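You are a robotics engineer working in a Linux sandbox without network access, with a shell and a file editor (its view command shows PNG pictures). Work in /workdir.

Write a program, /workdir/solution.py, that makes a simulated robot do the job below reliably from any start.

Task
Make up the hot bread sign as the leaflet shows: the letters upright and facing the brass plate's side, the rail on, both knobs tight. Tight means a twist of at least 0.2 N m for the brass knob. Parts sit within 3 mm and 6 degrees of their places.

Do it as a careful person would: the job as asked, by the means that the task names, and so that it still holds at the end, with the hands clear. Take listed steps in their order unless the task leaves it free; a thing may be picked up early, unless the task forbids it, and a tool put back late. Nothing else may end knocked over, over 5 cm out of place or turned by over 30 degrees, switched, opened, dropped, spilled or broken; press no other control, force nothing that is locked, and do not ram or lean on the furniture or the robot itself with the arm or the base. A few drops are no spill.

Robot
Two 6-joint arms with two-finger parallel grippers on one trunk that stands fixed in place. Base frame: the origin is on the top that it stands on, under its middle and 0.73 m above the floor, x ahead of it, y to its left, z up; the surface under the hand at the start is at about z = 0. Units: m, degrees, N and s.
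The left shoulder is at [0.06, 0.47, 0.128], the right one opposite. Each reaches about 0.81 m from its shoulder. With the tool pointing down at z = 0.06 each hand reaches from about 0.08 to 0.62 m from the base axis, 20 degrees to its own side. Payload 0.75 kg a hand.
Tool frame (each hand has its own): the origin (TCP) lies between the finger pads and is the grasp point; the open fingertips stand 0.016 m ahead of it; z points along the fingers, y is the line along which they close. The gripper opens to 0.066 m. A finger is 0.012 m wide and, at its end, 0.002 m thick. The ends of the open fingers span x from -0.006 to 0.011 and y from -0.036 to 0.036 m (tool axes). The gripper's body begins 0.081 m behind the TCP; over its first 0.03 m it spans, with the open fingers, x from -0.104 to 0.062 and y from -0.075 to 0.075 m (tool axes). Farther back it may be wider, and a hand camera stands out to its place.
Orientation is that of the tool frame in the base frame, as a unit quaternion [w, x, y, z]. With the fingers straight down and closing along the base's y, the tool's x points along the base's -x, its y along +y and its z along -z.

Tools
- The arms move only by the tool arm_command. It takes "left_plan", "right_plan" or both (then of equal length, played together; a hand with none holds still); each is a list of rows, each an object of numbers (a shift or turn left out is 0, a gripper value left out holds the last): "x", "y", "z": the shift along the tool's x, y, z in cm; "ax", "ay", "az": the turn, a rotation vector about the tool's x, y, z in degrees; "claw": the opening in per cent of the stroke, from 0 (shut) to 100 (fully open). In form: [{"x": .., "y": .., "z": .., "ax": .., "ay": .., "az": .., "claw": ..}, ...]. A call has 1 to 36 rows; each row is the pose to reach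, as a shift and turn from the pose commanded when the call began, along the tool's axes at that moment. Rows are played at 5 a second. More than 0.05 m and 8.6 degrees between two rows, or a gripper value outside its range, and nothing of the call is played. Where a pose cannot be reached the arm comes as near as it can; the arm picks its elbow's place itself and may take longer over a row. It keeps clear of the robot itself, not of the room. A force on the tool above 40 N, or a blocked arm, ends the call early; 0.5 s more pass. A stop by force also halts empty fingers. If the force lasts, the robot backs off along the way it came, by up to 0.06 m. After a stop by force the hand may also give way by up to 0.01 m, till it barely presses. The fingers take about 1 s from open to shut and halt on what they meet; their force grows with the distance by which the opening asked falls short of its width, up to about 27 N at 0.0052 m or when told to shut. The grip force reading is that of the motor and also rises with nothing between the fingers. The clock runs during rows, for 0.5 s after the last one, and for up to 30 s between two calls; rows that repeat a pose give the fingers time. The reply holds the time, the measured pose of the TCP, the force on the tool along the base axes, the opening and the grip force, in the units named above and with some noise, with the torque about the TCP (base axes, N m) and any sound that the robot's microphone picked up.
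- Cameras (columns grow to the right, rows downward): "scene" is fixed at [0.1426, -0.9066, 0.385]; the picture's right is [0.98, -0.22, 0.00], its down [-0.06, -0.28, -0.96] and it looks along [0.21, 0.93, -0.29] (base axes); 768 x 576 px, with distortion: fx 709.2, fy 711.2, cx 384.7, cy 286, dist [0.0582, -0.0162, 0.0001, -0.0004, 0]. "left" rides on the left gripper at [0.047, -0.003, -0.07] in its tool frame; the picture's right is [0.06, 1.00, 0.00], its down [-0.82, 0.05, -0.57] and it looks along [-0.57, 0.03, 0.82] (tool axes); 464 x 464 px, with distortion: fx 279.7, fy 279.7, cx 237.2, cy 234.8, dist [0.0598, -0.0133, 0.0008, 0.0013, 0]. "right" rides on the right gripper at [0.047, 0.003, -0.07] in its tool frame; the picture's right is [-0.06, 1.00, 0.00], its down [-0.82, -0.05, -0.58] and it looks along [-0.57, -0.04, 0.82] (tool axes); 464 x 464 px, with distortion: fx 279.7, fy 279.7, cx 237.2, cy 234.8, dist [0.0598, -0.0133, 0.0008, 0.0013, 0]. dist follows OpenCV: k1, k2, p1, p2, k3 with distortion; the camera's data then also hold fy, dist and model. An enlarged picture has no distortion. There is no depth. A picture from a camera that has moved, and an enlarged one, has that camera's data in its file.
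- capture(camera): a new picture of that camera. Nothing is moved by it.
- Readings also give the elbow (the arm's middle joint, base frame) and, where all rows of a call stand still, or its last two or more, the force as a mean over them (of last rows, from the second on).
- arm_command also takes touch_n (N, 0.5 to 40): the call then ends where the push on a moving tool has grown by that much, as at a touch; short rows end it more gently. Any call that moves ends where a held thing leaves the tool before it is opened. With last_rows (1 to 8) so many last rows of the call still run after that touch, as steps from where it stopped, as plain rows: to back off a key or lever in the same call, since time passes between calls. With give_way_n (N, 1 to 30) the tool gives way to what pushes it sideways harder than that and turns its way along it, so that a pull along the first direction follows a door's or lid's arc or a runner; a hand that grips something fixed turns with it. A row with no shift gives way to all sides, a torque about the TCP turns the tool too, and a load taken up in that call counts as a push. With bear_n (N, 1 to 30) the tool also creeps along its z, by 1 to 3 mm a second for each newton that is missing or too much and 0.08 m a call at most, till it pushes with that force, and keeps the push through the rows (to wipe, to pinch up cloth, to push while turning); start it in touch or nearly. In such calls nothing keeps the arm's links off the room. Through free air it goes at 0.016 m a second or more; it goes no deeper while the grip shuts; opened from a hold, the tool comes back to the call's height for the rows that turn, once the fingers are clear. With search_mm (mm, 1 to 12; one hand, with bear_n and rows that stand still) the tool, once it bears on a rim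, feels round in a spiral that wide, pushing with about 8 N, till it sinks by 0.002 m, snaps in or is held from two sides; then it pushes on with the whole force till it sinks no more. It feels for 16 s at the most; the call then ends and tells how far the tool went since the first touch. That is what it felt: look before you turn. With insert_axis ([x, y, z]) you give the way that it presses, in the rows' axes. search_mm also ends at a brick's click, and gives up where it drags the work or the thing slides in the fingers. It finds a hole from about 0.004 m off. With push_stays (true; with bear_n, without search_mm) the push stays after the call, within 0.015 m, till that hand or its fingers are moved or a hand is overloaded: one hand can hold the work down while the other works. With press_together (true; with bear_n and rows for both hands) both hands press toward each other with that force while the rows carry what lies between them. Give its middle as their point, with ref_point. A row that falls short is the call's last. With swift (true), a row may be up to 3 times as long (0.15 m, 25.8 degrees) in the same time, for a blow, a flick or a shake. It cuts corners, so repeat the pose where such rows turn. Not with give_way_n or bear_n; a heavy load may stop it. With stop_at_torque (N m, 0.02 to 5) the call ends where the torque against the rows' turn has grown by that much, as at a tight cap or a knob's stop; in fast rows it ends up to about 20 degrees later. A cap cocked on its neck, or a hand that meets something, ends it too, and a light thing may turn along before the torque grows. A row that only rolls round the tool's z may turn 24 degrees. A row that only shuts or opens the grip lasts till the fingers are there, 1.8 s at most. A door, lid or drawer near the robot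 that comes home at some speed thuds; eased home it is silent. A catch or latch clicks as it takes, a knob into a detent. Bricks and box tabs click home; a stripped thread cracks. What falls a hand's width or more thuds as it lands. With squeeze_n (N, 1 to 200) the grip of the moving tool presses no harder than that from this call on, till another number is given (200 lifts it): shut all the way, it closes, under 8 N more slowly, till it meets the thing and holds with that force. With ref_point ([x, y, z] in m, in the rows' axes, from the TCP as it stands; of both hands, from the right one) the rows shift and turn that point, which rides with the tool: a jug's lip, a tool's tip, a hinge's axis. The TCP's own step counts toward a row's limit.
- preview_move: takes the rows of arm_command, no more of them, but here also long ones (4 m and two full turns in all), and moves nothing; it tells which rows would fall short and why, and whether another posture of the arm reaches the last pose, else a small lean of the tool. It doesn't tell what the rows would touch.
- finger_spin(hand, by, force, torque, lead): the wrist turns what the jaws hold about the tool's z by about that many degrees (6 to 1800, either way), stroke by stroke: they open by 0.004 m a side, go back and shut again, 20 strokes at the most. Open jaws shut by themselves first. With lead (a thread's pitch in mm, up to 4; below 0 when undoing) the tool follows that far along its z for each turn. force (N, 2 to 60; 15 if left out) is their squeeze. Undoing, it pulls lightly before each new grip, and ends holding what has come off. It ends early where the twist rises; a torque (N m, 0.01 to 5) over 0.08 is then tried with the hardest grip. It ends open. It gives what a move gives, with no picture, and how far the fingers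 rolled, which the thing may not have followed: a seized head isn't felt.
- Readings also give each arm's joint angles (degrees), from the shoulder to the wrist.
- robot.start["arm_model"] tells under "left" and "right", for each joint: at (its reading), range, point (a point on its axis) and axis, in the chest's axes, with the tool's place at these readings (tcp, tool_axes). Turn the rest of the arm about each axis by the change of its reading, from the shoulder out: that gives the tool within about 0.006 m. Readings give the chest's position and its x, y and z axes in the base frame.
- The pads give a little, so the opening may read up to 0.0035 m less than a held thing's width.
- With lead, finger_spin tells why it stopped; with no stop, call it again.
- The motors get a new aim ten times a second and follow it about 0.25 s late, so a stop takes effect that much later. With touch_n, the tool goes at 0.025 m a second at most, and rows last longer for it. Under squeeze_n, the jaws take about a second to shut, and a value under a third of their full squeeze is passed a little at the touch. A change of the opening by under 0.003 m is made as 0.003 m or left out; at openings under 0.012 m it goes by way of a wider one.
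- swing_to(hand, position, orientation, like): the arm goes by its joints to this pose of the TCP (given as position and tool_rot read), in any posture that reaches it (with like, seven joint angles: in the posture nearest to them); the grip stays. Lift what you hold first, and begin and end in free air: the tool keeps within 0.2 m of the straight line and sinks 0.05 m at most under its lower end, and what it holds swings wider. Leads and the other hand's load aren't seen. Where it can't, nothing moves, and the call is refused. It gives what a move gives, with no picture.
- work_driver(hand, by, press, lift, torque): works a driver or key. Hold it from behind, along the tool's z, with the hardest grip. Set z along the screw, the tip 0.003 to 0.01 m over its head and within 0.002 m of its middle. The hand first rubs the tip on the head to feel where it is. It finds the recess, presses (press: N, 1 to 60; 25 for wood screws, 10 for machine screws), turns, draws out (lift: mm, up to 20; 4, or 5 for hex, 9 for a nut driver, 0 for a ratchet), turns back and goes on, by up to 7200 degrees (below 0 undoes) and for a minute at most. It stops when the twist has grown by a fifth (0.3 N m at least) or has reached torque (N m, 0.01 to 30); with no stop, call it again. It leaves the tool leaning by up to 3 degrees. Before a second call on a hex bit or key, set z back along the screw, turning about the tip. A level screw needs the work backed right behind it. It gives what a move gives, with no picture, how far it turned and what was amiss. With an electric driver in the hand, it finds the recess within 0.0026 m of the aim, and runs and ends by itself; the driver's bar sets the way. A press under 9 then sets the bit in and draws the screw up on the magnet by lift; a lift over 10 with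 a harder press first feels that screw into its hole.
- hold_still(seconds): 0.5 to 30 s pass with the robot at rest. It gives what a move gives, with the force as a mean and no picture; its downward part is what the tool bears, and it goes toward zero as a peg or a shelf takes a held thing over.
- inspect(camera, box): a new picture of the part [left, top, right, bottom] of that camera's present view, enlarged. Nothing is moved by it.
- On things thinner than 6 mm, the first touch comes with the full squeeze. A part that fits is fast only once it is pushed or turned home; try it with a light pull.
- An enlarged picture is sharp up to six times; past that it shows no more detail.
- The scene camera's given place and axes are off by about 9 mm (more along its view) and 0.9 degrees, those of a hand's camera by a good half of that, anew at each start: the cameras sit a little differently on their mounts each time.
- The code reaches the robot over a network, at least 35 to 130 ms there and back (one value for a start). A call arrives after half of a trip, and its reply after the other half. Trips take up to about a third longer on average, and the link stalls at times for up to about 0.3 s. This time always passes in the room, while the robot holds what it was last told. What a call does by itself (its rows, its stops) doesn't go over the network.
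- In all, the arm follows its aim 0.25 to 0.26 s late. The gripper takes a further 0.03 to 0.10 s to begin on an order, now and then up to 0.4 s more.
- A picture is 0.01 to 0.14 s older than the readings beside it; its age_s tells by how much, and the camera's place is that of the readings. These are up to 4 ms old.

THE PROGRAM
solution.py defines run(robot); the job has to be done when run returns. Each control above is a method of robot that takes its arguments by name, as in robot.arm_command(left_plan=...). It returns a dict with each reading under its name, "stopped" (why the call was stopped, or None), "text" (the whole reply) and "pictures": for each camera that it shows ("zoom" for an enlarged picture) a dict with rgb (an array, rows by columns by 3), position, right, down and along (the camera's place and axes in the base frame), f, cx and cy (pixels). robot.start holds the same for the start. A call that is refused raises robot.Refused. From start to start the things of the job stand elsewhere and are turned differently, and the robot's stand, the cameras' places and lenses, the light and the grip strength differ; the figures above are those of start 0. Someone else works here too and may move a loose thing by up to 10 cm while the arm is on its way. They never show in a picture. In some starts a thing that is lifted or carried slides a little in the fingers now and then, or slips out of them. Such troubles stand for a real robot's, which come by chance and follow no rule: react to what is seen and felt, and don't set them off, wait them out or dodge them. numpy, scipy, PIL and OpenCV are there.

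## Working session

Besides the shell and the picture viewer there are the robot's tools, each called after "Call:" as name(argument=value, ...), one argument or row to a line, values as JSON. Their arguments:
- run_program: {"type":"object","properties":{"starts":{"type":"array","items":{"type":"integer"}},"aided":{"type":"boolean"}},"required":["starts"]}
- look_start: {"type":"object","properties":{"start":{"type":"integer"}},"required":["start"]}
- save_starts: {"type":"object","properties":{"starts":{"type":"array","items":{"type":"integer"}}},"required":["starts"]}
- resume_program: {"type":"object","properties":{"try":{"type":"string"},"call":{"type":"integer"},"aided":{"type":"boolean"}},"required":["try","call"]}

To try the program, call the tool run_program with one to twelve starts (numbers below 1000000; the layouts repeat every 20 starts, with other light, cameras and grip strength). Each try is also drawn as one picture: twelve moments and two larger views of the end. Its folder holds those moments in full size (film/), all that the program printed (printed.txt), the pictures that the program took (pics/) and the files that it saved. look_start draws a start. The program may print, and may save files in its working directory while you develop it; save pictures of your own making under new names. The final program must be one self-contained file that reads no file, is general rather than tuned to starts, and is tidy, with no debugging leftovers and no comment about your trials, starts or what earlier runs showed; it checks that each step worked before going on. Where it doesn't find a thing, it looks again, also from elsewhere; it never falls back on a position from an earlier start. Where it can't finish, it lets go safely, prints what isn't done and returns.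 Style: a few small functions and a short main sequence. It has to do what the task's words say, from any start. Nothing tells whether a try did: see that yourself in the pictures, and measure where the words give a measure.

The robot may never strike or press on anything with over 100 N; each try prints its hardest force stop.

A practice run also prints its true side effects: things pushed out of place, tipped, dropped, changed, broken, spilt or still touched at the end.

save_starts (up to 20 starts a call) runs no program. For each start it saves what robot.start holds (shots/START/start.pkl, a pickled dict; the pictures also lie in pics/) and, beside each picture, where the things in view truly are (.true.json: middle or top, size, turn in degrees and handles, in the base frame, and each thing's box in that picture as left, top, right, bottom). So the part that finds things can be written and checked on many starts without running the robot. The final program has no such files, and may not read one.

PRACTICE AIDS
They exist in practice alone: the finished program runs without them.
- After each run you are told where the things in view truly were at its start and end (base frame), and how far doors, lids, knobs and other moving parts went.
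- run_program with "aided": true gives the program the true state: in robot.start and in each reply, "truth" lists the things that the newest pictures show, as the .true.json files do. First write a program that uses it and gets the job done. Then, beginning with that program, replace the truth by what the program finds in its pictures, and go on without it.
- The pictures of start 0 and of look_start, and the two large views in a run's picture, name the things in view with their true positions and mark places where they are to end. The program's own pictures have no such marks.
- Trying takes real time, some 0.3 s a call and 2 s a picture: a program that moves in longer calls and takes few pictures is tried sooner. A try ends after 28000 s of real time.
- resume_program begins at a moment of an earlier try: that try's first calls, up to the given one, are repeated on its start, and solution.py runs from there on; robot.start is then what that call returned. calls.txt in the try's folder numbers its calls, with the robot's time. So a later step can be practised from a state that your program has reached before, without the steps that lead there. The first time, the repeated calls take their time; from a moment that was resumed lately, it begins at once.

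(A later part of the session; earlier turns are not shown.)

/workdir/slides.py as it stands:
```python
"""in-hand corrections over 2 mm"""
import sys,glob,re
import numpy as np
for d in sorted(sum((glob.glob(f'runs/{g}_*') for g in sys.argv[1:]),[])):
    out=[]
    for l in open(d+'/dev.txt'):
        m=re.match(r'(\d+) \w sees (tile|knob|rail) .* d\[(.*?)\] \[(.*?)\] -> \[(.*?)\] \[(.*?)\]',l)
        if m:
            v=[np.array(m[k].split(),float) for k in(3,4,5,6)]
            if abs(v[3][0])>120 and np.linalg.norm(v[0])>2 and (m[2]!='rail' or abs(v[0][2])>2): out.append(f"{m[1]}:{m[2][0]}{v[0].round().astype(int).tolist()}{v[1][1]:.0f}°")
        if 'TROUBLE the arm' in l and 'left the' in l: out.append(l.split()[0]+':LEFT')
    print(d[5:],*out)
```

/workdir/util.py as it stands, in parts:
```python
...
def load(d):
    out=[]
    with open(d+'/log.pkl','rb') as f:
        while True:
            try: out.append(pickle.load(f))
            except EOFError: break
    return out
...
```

```bash
cd /workdir && cat util.py; cat replay.py; cat mont.py crop.py
```

```text
import pickle,glob,cv2,numpy as np
np.set_printoptions(precision=2,suppress=True,linewidth=200)
def load(d):
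    out=[]
    with open(d+'/log.pkl','rb') as f:
        while True:
            try: out.append(pickle.load(f))
            except EOFError: break
    return out
def pic(e,c=None):
    r=e[3]; p=dict(r['pictures'][c or list(r['pictures'])[0]]); p['rgb']=cv2.imdecode(p['rgb'],1)
    return p
import sys,os,shutil,importlib.util
from util import *
class Done(BaseException): pass
class Replay:
    replay=True
    class Refused(Exception): pass
    def __init__(s,d,last=10**9):
        s.L=[e for e in load(d) if e[3]]; s.i=0; s.n=0; s.start=s.get(0); s.last=last
    def get(s,i):
        e=s.L[i]; r=dict(e[3]); r['pictures']={c:pic(e,c) for c in r['pictures']}; s.n=e[0]; return r
    def note(s,*a,**k): pass
    def __getattr__(s,name):
        def call(**kw):
            if s.i+1>=len(s.L) or s.n>=s.last: raise Done
            if name in('capture','inspect'):
                s.i+=1
                while s.L[s.i][1]!=name:
                    s.i+=1
                    if s.i>=len(s.L): raise Done
                if s.L[s.i][2]['camera']!=kw['camera']: print('diverged at',s.n); raise Done
            elif s.L[s.i+1][1]==name: s.i+=1
            else: return s.get(max(i for i in range(s.i+1) if 'left_width' in s.L[i][3]))
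            return s.get(s.i)
        return call
def module(path):
    sp=importlib.util.spec_from_file_location('sol',path); m=importlib.util.module_from_spec(sp); sp.loader.exec_module(m); return m
def go(m,d,last=10**9,out='/tmp/rp'):
    shutil.rmtree(out,ignore_errors=True); os.makedirs(out); m.DEV.update(out=out,f=None,k=0)
    try: m.run(Replay(d,last))
    except Done: pass
if __name__=='__main__':
    go(module('/workdir/solution.py'),sys.argv[1],int(sys.argv[2]) if len(sys.argv)>2 else 10**9)
import sys,cv2,numpy as np
def mont(files,out,cols,scale=1.0,label=True):
    ims=[cv2.imread(f) if isinstance(f,str) else f for f in files]
    h=max(i.shape[0] for i in ims); w=max(i.shape[1] for i in ims)
    rows=(len(ims)+cols-1)//cols
    M=np.zeros((rows*h,cols*w,3),np.uint8)
    for k,i in enumerate(ims):
        r,c=divmod(k,cols); M[r*h:r*h+i.shape[0],c*w:c*w+i.shape[1]]=i
        if label and isinstance(files[k],str): cv2.putText(M,files[k].split('/')[-1][:-4],(c*w+4,r*h+int(14/scale)),0,0.45/scale,(0,255,255),1+(scale<0.7))
    if scale!=1: M=cv2.resize(M,None,fx=scale,fy=scale,interpolation=cv2.INTER_AREA if scale<1 else cv2.INTER_CUBIC)
    cv2.imwrite(out,M)
if __name__=='__main__':
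    mont(sys.argv[3:],'/workdir/pics/m.png',int(sys.argv[1]),float(sys.argv[2]))
import sys,cv2,numpy as np
from mont import mont
# crop.py dir size name:cx,cy (in 0..1)
d=sys.argv[1]; h=int(sys.argv[2]); ims=[]
for a in sys.argv[3:]:
    n,c=a.split(':'); im=cv2.imread(f'{d}/f{int(n):03d}.jpg'); x,y=[int(np.clip(float(v)*928,h,928-h)) for v in c.split(',')]
    i=cv2.resize(im[y-h:y+h,x-h:x+h],(480,480),interpolation=cv2.INTER_CUBIC); cv2.putText(i,n,(4,16),0,.6,(0,255,255),1); ims.append(i)
mont(ims,'pics/m.png',3)
```

```bash
cd /workdir && python slides.py 016 017 018 021 023 028 | awk 'NF>1' | cut -c1-300; cat runs/018_start109/printed.txt; grep -n "thud\|TROUBLE" runs/018_start109/dev.txt runs/021_start113/dev.txt runs/021_start115/dev.txt runs/023_start123/dev.txt | grep -B1 -A1 thud | cut -c1-200
```

```text
018_start101 99:t[3, 1, -1]-1° 147:t[3, 0, -1]-2° 151:t[-2, 0, 1]2°
018_start102 76:t[0, 0, -10]-1° 154:t[0, 1, -4]-1° 254:t[-2, 1, -9]3° 520:r[0, 0, -3]1°
018_start103 259:t[-2, 0, -1]3° 431:r[0, -2, 4]-1° 438:r[1, 1, 16]-0° 449:r[-1, -1, 10]4° 453:LEFT
018_start104 173:t[0, 1, 2]0°
018_start105 81:t[0, 0, -3]-1° 152:t[-1, 0, -5]-0° 296:t[2, 1, -2]0° 345:t[2, 1, -3]-1° 400:r[-2, 0, 4]-0° 423:r[0, 0, 6]2° 436:r[0, 0, 3]-1° 506:r[-1, 1, -5]-1° 507:r[-1, 2, 13]0° 516:LEFT
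018_start106 495:t[0, 0, -3]0° 553:r[0, 0, 2]1°
018_start107 241:t[7, 1, 0]-8° 245:t[-7, 0, 3]8° 557:r[-1, 0, 3]-0° 563:r[0, 0, 2]1° 619:r[0, 0, 4]-1° 640:r[-2, 1, 8]-2° 662:r[-2, -1, 11]-0° 690:k[0, 0, 2]-0° 865:k[-1, 0, 2]-1°
018_start108 518:k[2, -1, -5]-2°
018_start109 419:k[3, 0, -2]-1° 525:k[3, 4, 2]-3° 532:LEFT
018_start111 484:r[0, 0, -2]0° 488:r[0, -1, 6]-2° 557:r[0, 0, 6]-1° 601:LEFT
021_start110 224:t[-1, 0, -2]1°
021_start114 152:t[1, 0, -2]1° 206:t[-2, 0, -3]0° 283:t[0, 1, -4]1° 333:t[-2, 1, -1]1° 338:t[2, 0, 1]-1° 432:t[-3, 1, -1]3° 437:t[2, 0, 1]-2° 502:r[-1, 0, -3]3° 522:r[1, 1, 2]-1° 523:r[0, -1, 5]2° 932:k[3, -2, 4]-1° 958:LEFT
021_start115 84:t[0, 0, -4]-0° 184:t[-1, 1, -3]0° 520:LEFT
021_start116 222:t[0, 0, -2]1°
021_start117 353:t[2, 0, -4]-2° 502:t[0, 0, -3]1° 560:r[-1, 0, 3]-1°
021_start118 457:t[3, 0, 0]-4° 523:r[0, 0, 4]-1°
021_start119 220:t[-2, 0, -5]4° 249:t[6, 0, 3]-6° 394:t[2, 0, -3]-4° 439:t[0, 0, -4]-0° 529:t[3, 1, 0]-3° 989:k[2, 0, 0]-0°
021_start120 164:t[6, 0, -2]-5° 166:t[1, 0, -2]2° 181:t[-1, 1, 2]1° 304:t[-3, 1, -8]3° 318:t[4, -1, 1]-2° 392:t[-5, 1, 2]7° 397:t[2, 0, 1]-2° 400:t[3, 0, 0]-4° 450:t[-4, 1, 0]5° 457:t[2, 0, 0]-3°
021_start122 376:t[0, 2, -3]-0° 550:r[0, 0, 3]-1° 682:r[0, 0, 2]0° 723:r[0, 0, 3]0°
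023_start110 256:t[4, 1, -8]-6°
023_start113 459:r[0, -1, -3]-1°
023_start115 237:t[0, 0, -4]0° 377:t[-4, 0, 1]3° 492:t[-1, 0, -2]2° 601:r[1, 1, -3]-1° 749:k[0, 2, 2]-2° 764:k[-1, 0, 6]0°
023_start119 247:t[2, 0, -1]-2° 447:t[3, 0, -1]-4° 449:t[-2, 0, 0]3° 499:r[1, -1, -3]-1° 500:r[0, 0, 4]-1° 545:k[1, 0, -3]-4°
023_start121 274:t[2, 0, -4]-4° 546:t[-3, 1, -2]1° 551:t[7, 1, -4]-10° 920:k[-1, 0, -2]3°
023_start122 182:t[2, 1, -2]-2° 338:t[2, 0, 0]-2° 363:r[0, 0, 4]1°
023_start123 334:t[-2, 0, -3]4° 513:r[0, 1, 3]-1° 753:LEFT 860:k[0, -3, 2]-0°
023_start124 201:t[4, 0, 1]-5°
023_start125 139:t[1, 1, -3]-2° 274:t[4, 1, -3]-1° 376:t[3, 0, 0]-0° 387:t[3, 0, 1]-3° 465:t[5, 1, -2]-6° 495:t[2, 1, -3]-4° 545:t[-2, 0, -1]2°
023_start126 115:t[-2, 0, -3]3° 217:t[-2, 1, -2]1° 332:t[2, 1, -3]-3° 362:t[-2, 0, -3]5°
023_start127 584:r[1, 0, 2]-0°
028_start135 185:k[-3, 1, 0]1° 221:k[-3, -3, -2]2°
the fingers do not hold the part
the base is no longer where it was
Not done: the base is no longer where it was
Traceback (most recent call last):
  File "solution.py", line 1456, in run
    try: _run(DEV['robot'])
         ~~~~^^^^^^^^^^^^^^
  File "solution.py", line 1341, in run
    park(world.rig)
    ~~~~^^^^^^^^^^^
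  File "solution.py", line 951, in park
    fly(rig, arm, T)
    ~~~^^^^^^^^^^^^^
  File "solution.py", line 944, in fly
    rig.sweep(arm, raised(arm, T), **options)
    ~~~~~~~~~^^^^^^^^^^^^^^^^^^^^^^^^^^^^^^^^
  File "solution.py", line 621, in sweep
    self.follow({arm: [inverse(arm.side, P) for P in path[1:]]}, **options)
    ~~~~~~~~~~~^^^^^^^^^^^^^^^^^^^^^^^^^^^^^^^^^^^^^^^^^^^^^^^^^^^^^^^^^^^^
  File "solution.py", line 1408, in follow
    try: _follow(self, *a, **k)
         ~~~~~~~^^^^^^^^^^^^^^^
  File "solution.py", line 594, in follow
    raise Trouble(f"the arm fell short: {stopped}")
<run_path>.Trouble: the arm fell short: stopped in row 17 (right hand): the held thing left the tool; the commanded pose is now the measured one
runs/018_start109/dev.txt:283:529 TROUBLE the base is no longer where it was
runs/018_start109/dev.txt:284:531 REPLY {'stopped': 'stopped in row 17 (right hand): the held thing left the tool; the commanded pose is now the measured one', 'heard': 'thud', 'stopped in row 17 (rig
runs/018_start109/dev.txt:285:532 TROUBLE the arm fell short: stopped in row 17 (right hand): the held thing left the tool; the commanded pose is now the measured one
--
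runs/021_start113/dev.txt:240:449 TROUBLE the tile is no longer where it was
runs/021_start113/dev.txt:241:450 REPLY {'heard': 'thud'}
runs/021_start113/dev.txt:284:519 TROUBLE the tile is nowhere to be seen
--
runs/021_start115/dev.txt:300:520 TROUBLE the arm fell short: stopped in row 5 (right hand): the held thing left the tool; the commanded pose is now the measured one
runs/021_start115/dev.txt:301:521 REPLY {'heard': 'thud, thud, thud, thud'}
runs/021_start115/dev.txt:306:578 TROUBLE the knob is nowhere to be seen
--
runs/021_start115/dev.txt:334:925 TROUBLE too many setbacks
runs/023_start123/dev.txt:379:751 REPLY {'stopped': 'stopped in row 5 (left hand): the held thing left the tool; the commanded pose is now the measured one', 'heard': 'thud', 'stopped in row 5 (left h
runs/023_start123/dev.txt:380:753 TROUBLE the arm fell short: stopped in row 5 (left hand): the held thing left the tool; the commanded pose is now the measured one
--
runs/023_start123/dev.txt:525:971 TROUBLE the knob is no longer where it was
runs/023_start123/dev.txt:526:972 REPLY {'heard': 'thud, thud, thud'}
runs/023_start123/dev.txt:533:1031 TROUBLE the knob is nowhere to be seen
```

```bash
cd /workdir && cat events.py; python -c "import dill" ; python -c "import cloudpickle"; python - <<'E'
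from util import *
L=load('runs/028_start128')
for e in L:
    if e[0]==129: print([t for t in e[3]['truth'] if ' t ' in t['name']])
E
```

```text
"""records the estimator's events of a run (exact replay) and plays them to the present solution.py"""
from replay import *
import inspect as I
LAST={'023_115':696,'023_123':750,'023_125':690,'023_122':405,'021_110':264,'021_113':448,'021_114':750,'021_115':519,'021_119':805,'021_121':455,'021_122':470,'021_127':662}
def record(d):
    if os.path.exists(d+'/events.pkl'): return pickle.load(open(d+'/events.pkl','rb'))
    m=module(d+'/solution.py'); E=[]; m.overlay=lambda *a,**k:None; depth=[0]; R=Replay(d); m.print=lambda *a,**k:print(*a,**k) if k else None
    def wrap(o,name,rec,nest=True,before=None):
        f=getattr(o,name)
        def g(*a,**k):
            b=before(*a,**k) if before else None; depth[0]+=nest
            try: r=f(*a,**k)
            finally: depth[0]-=nest
            e=rec(r,b,*a,**k)
            if e: E.append(e)
            return r
        setattr(o,name,g)
    ix=lambda w,t:w.things.index(t) if t else None
    wrap(m.Rig,'call',lambda r,b,*a,**k:('read',R.i),False)
    wrap(m.World,'look',lambda r,b,w,arm,box=None:('look',arm.side,R.i,box,R.n),False)
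    wrap(m.World,'sees',lambda r,b,w,v,t,*a,**k:('sees',v.n,ix(w,t),r))
    laid=[]; wrap(m,'lay',lambda r,b,w,t,T,vs:laid.append(T))
    wrap(m,'recognise',lambda r,b,w,t,p,vs:r and len(vs)>1 and ('lay',ix(w,t),laid[-1],[v.n for v in vs]))
    wrap(m,'orient',lambda r,b,w,t:('flip',ix(w,t),min(t.flips,key=lambda f:m.norm(b@f-t.pose()))),True,lambda w,t:t.pose())
    wrap(m,'shut',lambda r,b,w,arms,t,*a,**k:('shut',b,ix(w,t)),True,lambda w,arms,t,*x,**k:{a.side:a.grip.value for a in arms})
    wrap(m,'let_go',lambda r,b,w,arms:('let_go',[a.side for a in arms],None,None))
    wrap(m,'insert',lambda r,b,w,arms,seat:('home',[a.side for a in arms],1,seat,R.n),False)
    wrap(m.World,'put',lambda r,b,w,t,h,p,cov=None:not depth[0] and R.i>3 and ('put',ix(w,t),ix(w,h),p,cov))
    wrap(m.World,'doubt',lambda r,b,w,t,c:not depth[0] and ('doubt',ix(w,t),c))
    wrap(m,'install',lambda r,b,w,t,*a:('fix',ix(w,t)),False)
    out=f'/tmp/rp{os.getpid()}'; os.makedirs(out,exist_ok=True); m.DEV.update(out=out,f=None)
    R.L=[x for x in R.L if x[0]<=LAST.get(d[5:].replace('start',''),9999)]
    try: m.run(R)
    except (Done,m.Trouble): pass
    pickle.dump(E,open(d+'/events.pkl','wb')); return E
def play(d,tweak=None,draw=False,last=10**9):
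    E=record(d); m=module('/workdir/solution.py'); R=Replay(d); out='/tmp/ev'+d.split('start')[1]; shutil.rmtree(out,ignore_errors=True); os.makedirs(out); m.DEV.update(out=out,f=None,robot=R)
    if not draw: m.overlay=lambda *a,**k:None
    last=min(last,LAST.get(d[5:].replace('start',''),last))
    if tweak: exec(tweak,vars(m))
    m.Rig.anchor=m.Rig.stay=lambda *a,**k:None; m.check_grip=lambda *a:None; w=m.World(R); A=dict(zip(m.SIDE,w.rig.arms)); V={}; T=lambda i:None if i is None else w.things[i]; S=[]; H=[]
    for e in E:
        k=e[0]
        if R.n>last: break
        if k=='read':
            r=R.L[e[1]][3]; R.n=R.L[e[1]][0]
            for a in w.rig.arms: a.read(r)
            m.DEV['reply']=r
        elif k=='look': R.i=e[2]-1; V[e[4]]=w.look(A[e[1]],e[3])
        elif k=='sees':
            v,t=V[e[1]],T(e[2])
            if not t.known(): continue
            P=m.inv(t.pose())@v.arm.pose(); r=w.sees(v,t); D=m.inv(P)@m.inv(t.pose())@v.arm.pose(); f=[x for x in m.DEV['fits'] if x[0]!='d']
            near=m.norm(v.arm.pose()[2,3])<.135
            S.append(dict(d=d,n=e[1],kind=t.name[-4:]+('H' if isinstance(t.holder,m.Arm) else 'S' if t.holder else '')+('+'+v.arm.load.name[0] if v.arm.load and v.arm.load is not t else '')+('R' if t is w.base and w.rail.holder is t else '')+('_' if near else ''),ok=r,share=float(f[0].split('/')[0]),best=max(float(x.split('/')[0]) for x in f),count=int(f[0].split('/')[1]),x=m.untwist(D),place=t.place.value))
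        elif k=='lay': m.lay(w,T(e[1]),e[2],[V[n] for n in e[3]])
        elif k=='flip': w.put(T(e[1]),None,T(e[1]).pose()@e[2],m.spread((1,1,.2),(.05,.05,.3)))
        elif k=='shut':
            for s,g in e[1].items(): A[s].grip=m.Unknown(g)
            m.shut(w,[A[s] for s in e[1]],T(e[2]))
        elif k=='home':
            for s in e[1] if e[2] else (): H.append((d,e[4],A[s].load.name,A[s].miss(w.base.pose()@e[3])*np.r_[[np.sign(A[s].grip.value[0,0])]*2,1] if A[s].load.name=='tile' else A[s].grip.value[:3,:3]@A[s].miss(w.base.pose()@e[3]),s))
        elif k=='let_go':
            t=A[e[1][0]].load; t and m.let_go(w,[A[s] for s in e[1]])
            if e[3] is not None: w.put(t,T(e[2]),e[3],None if e[2] else m.spread((2,2,.2),(.1,.1,2)))
        elif k=='fix': w.belief.fix(T(e[1]).place)
        elif k=='put':
            w.put(T(e[1]),T(e[2]),e[3],e[4])
        elif k=='doubt' and T(e[1]).place.value is not None: w.doubt(T(e[1]),e[2])
    return S,H,[m.report(a) for a in w.rig.arms] if hasattr(m,'report') else []
def job(a): return play(*a)
def evaluate(dirs,tweak=None,draw=False):
    import multiprocessing as mp
    cv2.setNumThreads(1)
    with mp.Pool(2) as p: r=p.map(job,[(d,tweak,draw) for d in dirs],1)
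    S=sum((x[0] for x in r),[]); H=sum((x[1] for x in r),[])
    for k in sorted({s['kind'] for s in S}):
        L=[s for s in S if s['kind']==k]; X=np.array([s['x'] for s in L]); sh=np.array([s['best'] for s in L]); lo=sorted(L,key=lambda s:s['best'])[:2]
        print(f"{k:9s} n{len(L)} miss{sum(not s['ok'] for s in L)} wide{sum(s['best']>s['share']+.1 for s in L)} cnt{np.median([s['count'] for s in L]):.0f} sh",*np.percentile(sh,[0,10,50]).round(2),'mm',*np.percentile(np.linalg.norm(X[:,:3],axis=1)*1000,[50,90,100]).round(1),*[f"{s['d'].split('start')[1]}:{s['n']}" for s in lo])
    for k in('tile','rail','knob'):
        X=np.array([h[3] for h in H if h[2]==k])
        if len(X): print('home',k,len(X),X.mean(0),X.std(0),np.abs(X-X.mean(0)).max(0))
    return S,H,[x[2] for x in r]
if __name__=='__main__':
    r=evaluate(sorted(sum((glob.glob(g) for g in sys.argv[1].split(',')),[])),sys.argv[2] if len(sys.argv)>2 else None,len(sys.argv)>3); pickle.dump(r,open('/tmp/ev.pkl','wb'))
    for x in r[2]:
        if x: print(*x)
[{'name': 'letter t tile', 'centre': [0.31, 0.364, 0.005], 'size': [0.032, 0.009, 0.058], 'yaw': -87.0, 'tilt': 90, 'foot_top_z': [0.0, 0.009]}]Traceback (most recent call last):
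  File "<string>", line 1, in <module>
    import dill
ModuleNotFoundError: No module named 'dill'
Traceback (most recent call last):
  File "<string>", line 1, in <module>
    import cloudpickle
ModuleNotFoundError: No module named 'cloudpickle'
```

```bash
cd /workdir && for s in 129 131 132 133 135 137 138; do echo "== $s"; grep "DROP\|TROUBLE\|MEET\|recognise [a-z]* [23]" runs/028_start$s/dev.txt | grep -v "base\|rail\|leaflet" | awk '/DROP/{f=1} f' | cut -c1-150; done
```

```text
== 129
142 DROP tile [223. -59.6 146.9] [-0.2 -0.1 -84.7]
152 recognise tile 2 True 0.29/99 0.44/99 [211.5 37.5 112.1] [117.5 -60.7 -21.5]
168 recognise tile 3 False 0.47/98 0.52/98 0.10/99 [213. 9.3 76.6] [0. 0. -87.]
168 TROUBLE cannot tell how the tile lies
187 recognise tile 2 True 0.78/100 0.75/100 [222.1 21.4 130.7] [99.4 -53.6 -8.2]
203 recognise tile 3 False 0.43/99 0.46/99 0.17/100 [221.8 -7.4 98.8] [0. 0. -90.5]
203 TROUBLE cannot tell how the tile lies
203 TROUBLE too many setbacks
217 DROP knob [250.3 -244.2 178. ] [0.2 -0.2 0.9]
232 recognise knob 2 False 0.74/38 0.13/62 [220. -316. 0.] [0. 0. 0.]
232 recognise knob 2 False 0.00/0 0.00/0 [200. -256. 0.] [0. 0. 0.]
267 recognise knob 2 False 0.50/52 0.06/62 [220. -356. 0.] [0. 0. 0.]
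267 recognise knob 2 False 0.00/0 0.00/0 [204. -256. 0.] [0. 0. 0.]
289 recognise knob 2 False 0.61/62 0.11/62 [228. -320. 0.] [0. 0. 0.]
289 recognise knob 2 False 0.00/0 0.00/0 [200. -252. 0.] [0. 0. 0.]
295 recognise knob 2 False 0.49/41 0.10/80 [250.3 -244.3 178.1] [0.2 -0.2 0.9]
295 recognise knob 2 False 0.00/0 0.00/0 [192. -244. 0.] [0. 0. 0.]
295 recognise knob 2 False 0.64/48 0.33/93 [204. 200. 0.] [0. 0. 0.]
300 recognise knob 2 False 0.50/70 0.35/76 [224. 208. 0.] [0. 0. 0.]
300 recognise knob 2 False 0.00/0 0.00/0 [220. 92. 0.] [0. 0. 0.]
300 recognise knob 2 False 0.92/13 0.00/78 [208. -344. 0.] [0. 0. 0.]
322 recognise knob 2 False 0.78/42 0.34/78 [236. 168. 0.] [0. 0. 0.]
322 recognise knob 2 False 0.00/0 0.00/0 [220. 96. 0.] [0. 0. 0.]
322 TROUBLE the knob is nowhere to be seen
346 recognise knob 2 False 0.74/35 0.19/48 [220. -316. 0.] [0. 0. 0.]
346 recognise knob 2 False 0.00/0 0.00/0 [200. -256. 0.] [0. 0. 0.]
381 recognise knob 2 False 0.65/81 0.02/62 [220. -360. 0.] [0. 0. 0.]
381 recognise knob 2 False 0.00/0 0.00/0 [204. -256. 0.] [0. 0. 0.]
403 recognise knob 2 False 0.84/47 0.23/64 [228. -320. 0.] [0. 0. 0.]
403 recognise knob 2 False 0.00/0 0.00/0 [200. -252. 0.] [0. 0. 0.]
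411 recognise knob 2 False 0.68/61 0.23/80 [228. 208. 0.] [0. 0. 0.]
411 recognise knob 2 False 0.00/0 0.00/0 [220. 88. 0.] [0. 0. 0.]
411 recognise knob 2 False 1.00/21 0.00/78 [208. -356. 0.] [0. 0. 0.]
433 recognise knob 2 False 0.83/40 0.33/105 [236. 168. 0.] [0. 0. 0.]
433 recognise knob 2 False 0.00/0 0.00/0 [220. 96. 0.] [0. 0. 0.]
433 TROUBLE the knob is nowhere to be seen
433 TROUBLE too many setbacks
446 DROP tile [208.5 -80.7 137.7] [0.2 0.1 -117.6]
458 recognise tile 2 True 0.93/98 0.47/97 [146.5 -20.6 5.6] [11. -1. 7.7]
474 recognise tile 3 False 0.35/98 0.35/99 0.24/79 [146.8 -26.2 5.1] [0. 0. 7.7]
474 TROUBLE cannot tell how the tile lies
495 recognise tile 2 True 0.92/98 0.50/96 [116.2 -19. 3.9] [57.7 10. 75.7]
511 recognise tile 3 True 0.65/98 0.03/100 0.11/99 [116.9 -21.1 2.2] [58. 0.1 78.5]
519 MEET tile [165.2 -31. 32.7] [-122. 0.1 78.4] {'left': ('[-0. -14. 18.3] [-90. -90. 0.]', array([-55., 9., -6., -31., 52., -134.])), 'right': ('[1.
537 TROUBLE the arm fell short: None
537 TROUBLE too many setbacks
== 131
329 DROP tile [177.2 -81.1 142.3] [-0.1 -0.1 -100. ]
337 recognise tile 2 True 1.00/75 0.74/70 [169.6 -188.2 -1.4] [-2. -0.6 105.1]
349 recognise tile 3 True 0.80/69 0.30/91 0.18/81 [178.7 -229. 32. ] [-136.7 89.6 -31.6]
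357 TROUBLE the tile cannot be gripped where it lies
376 recognise tile 2 True 1.00/72 1.00/65 [178.1 -228.8 30.1] [-87.6 -88.7 12.4]
388 recognise tile 3 True 0.74/64 0.45/52 0.29/49 [178.5 -229.1 32.1] [-116.6 89.8 -11.6]
402 TROUBLE the tile cannot be gripped where it lies
402 TROUBLE too many setbacks
418 DROP knob [107.3 226.2 176.6] [0.1 -0.2 1.2]
426 recognise knob 2 True 1.00/48 0.94/93 [102.4 179.3 19.5] [179.3 2.9 94.5]
442 recognise knob 3 True 0.80/87 0.64/78 0.63/92 [102.6 180.8 26.1] [179.3 1.1 128.2]
442 MEET knob [102.6 180.8 26.1] [179.3 1.1 128.2] {'left': ('[0. 2.3 2.6] [0. -30. 90.]', array([-52., 6., 10., -61., 37., -104.])), 'right': ('[3.7 
457 TROUBLE the arm fell short: None
461 TROUBLE the arm fell short: None
461 TROUBLE too many setbacks
== 132
119 DROP tile [275.4 -179.9 142.2] [0.1 -0. -86.7]
127 recognise tile 2 False 0.38/99 0.18/97 [276. -180.4 142.1] [0.1 -0.1 -86.7]
127 recognise tile 2 True 0.75/57 0.72/73 [304.9 -150.1 23.3] [-24. 5.1 103.4]
139 recognise tile 3 False 0.35/71 0.31/98 0.05/98 [292.8 -150.5 20.7] [0. 0. 103.2]
139 TROUBLE cannot tell how the tile lies
158 recognise tile 2 True 0.77/80 0.54/85 [298.4 -147.5 33.7] [-28. -5. 106.4]
170 recognise tile 3 False 0.47/98 0.28/71 0.17/70 [286. -153.4 30.2] [0. 0. -154.3]
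170 TROUBLE cannot tell how the tile lies
170 TROUBLE too many setbacks
185 DROP knob [279.2 197.4 175. ] [0.3 0.1 1.7]
193 recognise knob 2 True 0.77/92 0.71/72 [405.3 358.4 23.9] [178.6 -4. -3.7]
205 recognise knob 3 True 0.86/72 0.84/86 0.78/78 [404.8 360.8 26.5] [-178.9 1.1 177.2]
205 MEET knob [404.8 360.8 26.5] [-178.9 1.1 177.2] {'left': ('[-0. 8.7 6.3] [0. 30. -90.]', array([-53., 6., 9., -60., 37., 74.])), 'right': ('[3.7 0
219 TROUBLE the arm fell short: None
223 TROUBLE the arm fell short: None
223 TROUBLE too many setbacks
238 DROP tile [273.7 133.8 144.4] [0.2 0.1 -73. ]
246 recognise tile 2 False 0.73/98 0.38/57 [274.5 133.3 144.2] [0.3 -0. -73.1]
246 recognise tile 2 True 1.00/33 0.99/50 [275.1 133.1 25.7] [-0.7 0.4 107.7]
258 recognise tile 3 True 1.00/77 0.99/76 0.99/98 [274. 133.4 28.2] [-0.1 -0. 107.9]
321 DROP knob [321.4 -206.4 177.3] [-0. 0.1 0.7]
329 recognise knob 2 True 0.83/100 0.89/92 [372.7 -192.6 19. ] [156.5 9. -12.8]
341 recognise knob 3 True 0.61/61 0.59/99 0.86/78 [371.8 -192.8 23.5] [-171.2 24.7 74.1]
341 MEET knob [371.8 -192.8 23.5] [-171.2 24.7 74.1] {'right': ('[0. -3.7 3. ] [0. 0. 90.]', array([49., 11., 25., 124., 52., -48.])), 'left': ('[3.7 
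362 TROUBLE the knob is no longer where it was
374 TROUBLE there is no room to put the knob down
374 TROUBLE too many setbacks
374 TROUBLE there is no room to put the knob down
== 133
125 DROP tile [296.5 178. 143.4] [0.1 0.2 -74.9]
133 recognise tile 2 False 0.43/100 0.13/96 [296.5 178.1 143.4] [0.1 0.2 -74.9]
133 recognise tile 2 True 0.66/98 0.42/100 [283.5 189.3 -3.9] [89. -15. 148.1]
145 recognise tile 3 True 0.47/98 0.21/98 0.02/100 [282.1 188.6 5.2] [90.6 -0.9 146.9]
153 TROUBLE the tile cannot be gripped where it lies
172 recognise tile 2 True 1.00/87 0.98/94 [283.4 188.6 -4.3] [90.2 -15.3 147. ]
184 recognise tile 3 True 0.42/99 0.37/98 0.18/98 [282.2 188.8 3.6] [90.6 -1.3 146.7]
200 TROUBLE the tile cannot be gripped where it lies
200 TROUBLE too many setbacks
214 DROP knob [351.6 -200.1 175.7] [-0.2 0.4 -0.4]
222 recognise knob 2 True 1.00/16 0.00/0 [268.9 -305.7 38.5] [178.3 1. -93.9]
234 recognise knob 3 True 0.77/24 0.76/49 0.68/66 [270.1 -307. 41.1] [-178.6 0.3 -93.3]
234 TROUBLE the knob cannot be gripped where it lies
253 recognise knob 2 True 0.93/96 0.98/49 [270.2 -305.9 40.4] [179.7 -2.8 -94.7]
265 recognise knob 3 True 0.89/43 0.74/52 0.58/68 [269.6 -306.9 41. ] [-179.5 1.9 -166.9]
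265 TROUBLE the knob cannot be gripped where it lies
265 TROUBLE too many setbacks
278 DROP tile [200.9 -107.3 137.1] [0. 0.1 -86.2]
286 recognise tile 2 False 0.73/100 0.19/98 [201.5 -107.4 137.1] [0.1 0.1 -86.2]
286 recognise tile 2 True 0.85/98 0.47/98 [202.7 -102.9 -16.7] [8.2 -16.1 -146.2]
298 recognise tile 3 True 0.61/98 0.40/86 0.33/66 [199.5 -106.8 -0.6] [0.8 0.1 -86.8]
358 DROP knob [378.8 195.9 177.9] [0. 0. -0.5]
366 recognise knob 2 False 0.64/34 0.33/26 [280. 272. 0.] [0. 0. 0.]
366 recognise knob 2 False 0.00/0 0.99/12 [316. 132. 0.] [0. 0. 0.]
366 recognise knob 2 True 0.95/14 0.95/29 [287.8 280. 38. ] [159.3 -17.4 -76.1]
378 recognise knob 3 False 0.18/36 0.59/43 0.59/45 [284.2 275.4 13.6] [0. 0. -127.8]
378 TROUBLE cannot tell how the knob lies
397 recognise knob 2 True 0.87/70 0.82/94 [287.8 279.5 38.3] [154. -18.4 -73.5]
409 recognise knob 3 False 0.18/33 0.56/56 0.38/64 [283.5 274.4 14.4] [0. 0. -130.6]
409 TROUBLE cannot tell how the knob lies
409 TROUBLE too many setbacks
== 135
115 DROP tile [244.9 -136.4 144.1] [0.2 -0.3 -68.5]
123 recognise tile 2 True 0.53/98 0.36/100 [255.6 -89.6 142.4] [104.7 70.5 10.2]
135 recognise tile 3 False 0.46/99 0.18/99 0.07/98 [253.7 -118.5 111. ] [0. 0. -93.7]
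135 TROUBLE cannot tell how the tile lies
156 recognise tile 2 True 0.76/98 0.36/98 [251.1 -74.4 104.9] [75.6 -67.6 6.9]
170 recognise tile 3 False 0.43/99 0.25/99 0.11/98 [247.9 -103.1 78.7] [0. 0. -96.4]
170 TROUBLE cannot tell how the tile lies
170 TROUBLE too many setbacks
188 DROP knob [356.8 220.5 164.4] [0.4 0.1 -3. ]
196 recognise knob 2 True 0.99/62 0.59/80 [364.7 221.2 23. ] [177.1 1.3 86.8]
208 recognise knob 3 True 0.84/88 0.64/78 0.74/76 [363.7 220.4 2. ] [4.4 -1.2 87.4]
255 DROP tile [268.7 -223.3 147.2] [0.1 0.2 -68.2]
263 recognise tile 2 True 0.64/98 0.28/100 [242.5 -204.7 76.6] [5.1 -0.9 47.5]
275 recognise tile 3 False 0.65/90 0.47/98 0.08/79 [244.1 -206.7 76.4] [0. 0. 47.5]
275 TROUBLE cannot tell how the tile lies
294 recognise tile 2 True 0.78/91 0.32/96 [248. -200.7 59.4] [-7.9 -5.9 111.7]
306 recognise tile 3 False 0.74/99 0.39/65 0.54/40 [245.4 -204.9 59. ] [0. 0. 111.7]
306 TROUBLE cannot tell how the tile lies
306 TROUBLE too many setbacks
318 DROP knob [273.5 -212.1 177. ] [-0. -0.2 3.6]
326 recognise knob 2 False 0.92/36 0.68/48 [280. -208. 0.] [0. 0. 0.]
326 recognise knob 2 False 0.00/0 0.00/0 [272. -200. 0.] [0. 0. 0.]
326 recognise knob 2 False 0.00/0 0.00/0 [240. -160. 0.] [0. 0. 0.]
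326 recognise knob 2 False 0.74/33 0.00/0 [276. 280. 0.] [0. 0. 0.]
348 recognise knob 2 True 0.85/52 0.73/55 [273.1 -212.4 47.5] [171.2 4.9 -167.9]
360 recognise knob 3 True 0.85/59 0.74/80 0.73/76 [271.7 -210.5 27.6] [-4.1 0.1 -163.2]
== 137
121 DROP tile [159.2 201.4 136.1] [-0.1 -0.1 -104.6]
129 recognise tile 2 True 0.76/98 0.64/99 [163.4 211.9 122.9] [-6.8 5.3 -113.7]
141 recognise tile 3 False 0.75/99 0.47/98 0.04/99 [165.4 208. 122.6] [0. 0. -113.7]
141 TROUBLE cannot tell how the tile lies
160 recognise tile 2 False 0.77/98 0.35/99 [163.1 211.7 122.7] [-6.8 5.4 -113.7]
160 recognise tile 2 False 0.00/0 0.00/0 [20. -692. 0.] [0. 0. 90.]
166 recognise tile 2 False 0.67/98 0.41/99 [163.1 211.7 122.7] [-6.8 5.4 -113.7]
166 recognise tile 2 True 1.00/50 0.97/47 [157.6 201.9 26.1] [-0.5 -0.4 -106.3]
178 recognise tile 3 True 1.00/77 0.98/98 0.99/88 [159.2 201.6 27.8] [-0.2 0.1 -106.2]
237 DROP knob [390.1 -272.2 176.8] [0.3 -0.1 1.9]
245 recognise knob 2 True 0.78/100 0.84/85 [385.6 -277.6 6.4] [110.1 10.4 135.3]
257 recognise knob 3 True 0.94/84 0.73/84 0.72/78 [390.1 -271.2 -1.5] [0.1 0.8 44.2]
299 DROP tile [229.7 190. 143.8] [0.3 -0. -104.6]
307 recognise tile 2 False 0.63/98 0.40/98 [229.4 189.7 143.6] [0.2 -0.1 -104.6]
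307 recognise tile 2 True 0.73/75 0.47/87 [207.9 79.9 11.3] [55.4 55. 101.1]
323 recognise tile 3 False 0.51/70 0.48/90 0.38/99 [228.8 97.7 0. ] [0. 0. 40.6]
323 TROUBLE cannot tell how the tile lies
342 recognise tile 2 True 0.90/59 0.63/48 [198.4 88.8 33.2] [89.6 10.2 120. ]
358 recognise tile 3 True 0.69/76 0.10/83 0.23/89 [199.1 87.4 32.2] [90.2 -0. 120.7]
374 MEET tile [199. 87.3 32.2] [90.4 -0.5 120.7] {'left': ('[-0. 14. 25.7] [90. 90. 0.]', array([-61., 5., -2., -27., 49., 40.])), 'right': ('[-1.3 0.
436 MEET tile [104.7 1.3 58.1] [-179.9 -0.4 -150.2] {'right': ('[-3.7 0. 4. ] [0. -0. 0.]', array([50., 11., 25., 124., 52., -48.])), 'left': ('[1.3 -
454 TROUBLE the tile is no longer where it was
454 TROUBLE too many setbacks
472 DROP knob [202.9 234.8 175.6] [0.1 0.2 1.1]
480 recognise knob 2 True 1.00/34 0.97/55 [203.7 236. 24.8] [8.1 -2.8 3.3]
492 recognise knob 3 True 0.93/82 0.80/78 0.88/74 [202. 235. 29.2] [2.1 5.3 10.2]
519 TROUBLE there is no room to put the tile down
== 138
115 DROP tile [324.7 -127.7 142.4] [-0.1 -0.3 -124.3]
123 recognise tile 2 True 0.51/98 0.37/99 [406.3 -146.8 -0.5] [93.3 -11.9 -111.7]
135 recognise tile 3 False 0.58/98 0.48/98 0.28/98 [379.3 -136.4 0. ] [0. 0. 159.]
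135 TROUBLE cannot tell how the tile lies
154 recognise tile 2 True 0.99/94 0.73/80 [407. -145.5 -9.1] [93.3 -11.3 -111. ]
166 recognise tile 3 False 0.60/98 0.50/98 0.30/99 [379.9 -135.5 0. ] [0. 0. 159.7]
166 TROUBLE cannot tell how the tile lies
166 TROUBLE too many setbacks
182 DROP knob [366.6 -182.9 167.6] [-0.2 0. 1.6]
192 recognise knob 2 False 0.94/42 0.63/78 [376. -20. 0.] [0. 0. 0.]
192 recognise knob 2 False 0.63/84 0.74/29 [372. -24. 0.] [0. 0. 0.]
198 recognise knob 2 True 0.78/89 0.38/33 [355.6 -23.4 20.8] [91.2 -0.6 122.2]
208 recognise knob 2 True 0.68/84 0.57/88 [367.6 -7.7 13.2] [56.7 2.5 0.5]
208 MEET knob [367.6 -7.7 13.2] [56.7 2.5 0.5] {'left': ('[-0. 11. 17.7] [90. 90. 0.]', array([-60., 5., -0., -28., 48., 42.])), 'right': ('[3.7 0. 25
298 DROP tile [301.7 -225.8 144.8] [-0. -0.2 -124. ]
306 recognise tile 2 False 0.73/98 0.47/98 [301.6 -225.8 144.8] [-0.1 -0.3 -124. ]
306 recognise tile 2 True 0.73/98 0.87/98 [384.6 -151.5 -8.5] [-21.2 16.8 161. ]
318 recognise tile 3 False 0.64/98 0.37/98 0.35/100 [373.8 -158.9 0. ] [0. 0. -145.6]
318 TROUBLE cannot tell how the tile lies
337 recognise tile 2 True 0.86/98 0.60/98 [393.4 -160.2 -1. ] [10.1 27.5 -131.2]
349 recognise tile 3 False 0.74/98 0.09/98 0.06/98 [380.8 -166.7 0. ] [0. 0. -152.4]
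349 TROUBLE cannot tell how the tile lies
349 TROUBLE too many setbacks
356 TROUBLE the knob is no longer where it was
```

```bash
cd /workdir && python mont.py 3 0.5 runs/028_start128/f15{1,5,9}.jpg runs/028_start133/f1{37,41,45}.jpg
```

```text
(no output)
```

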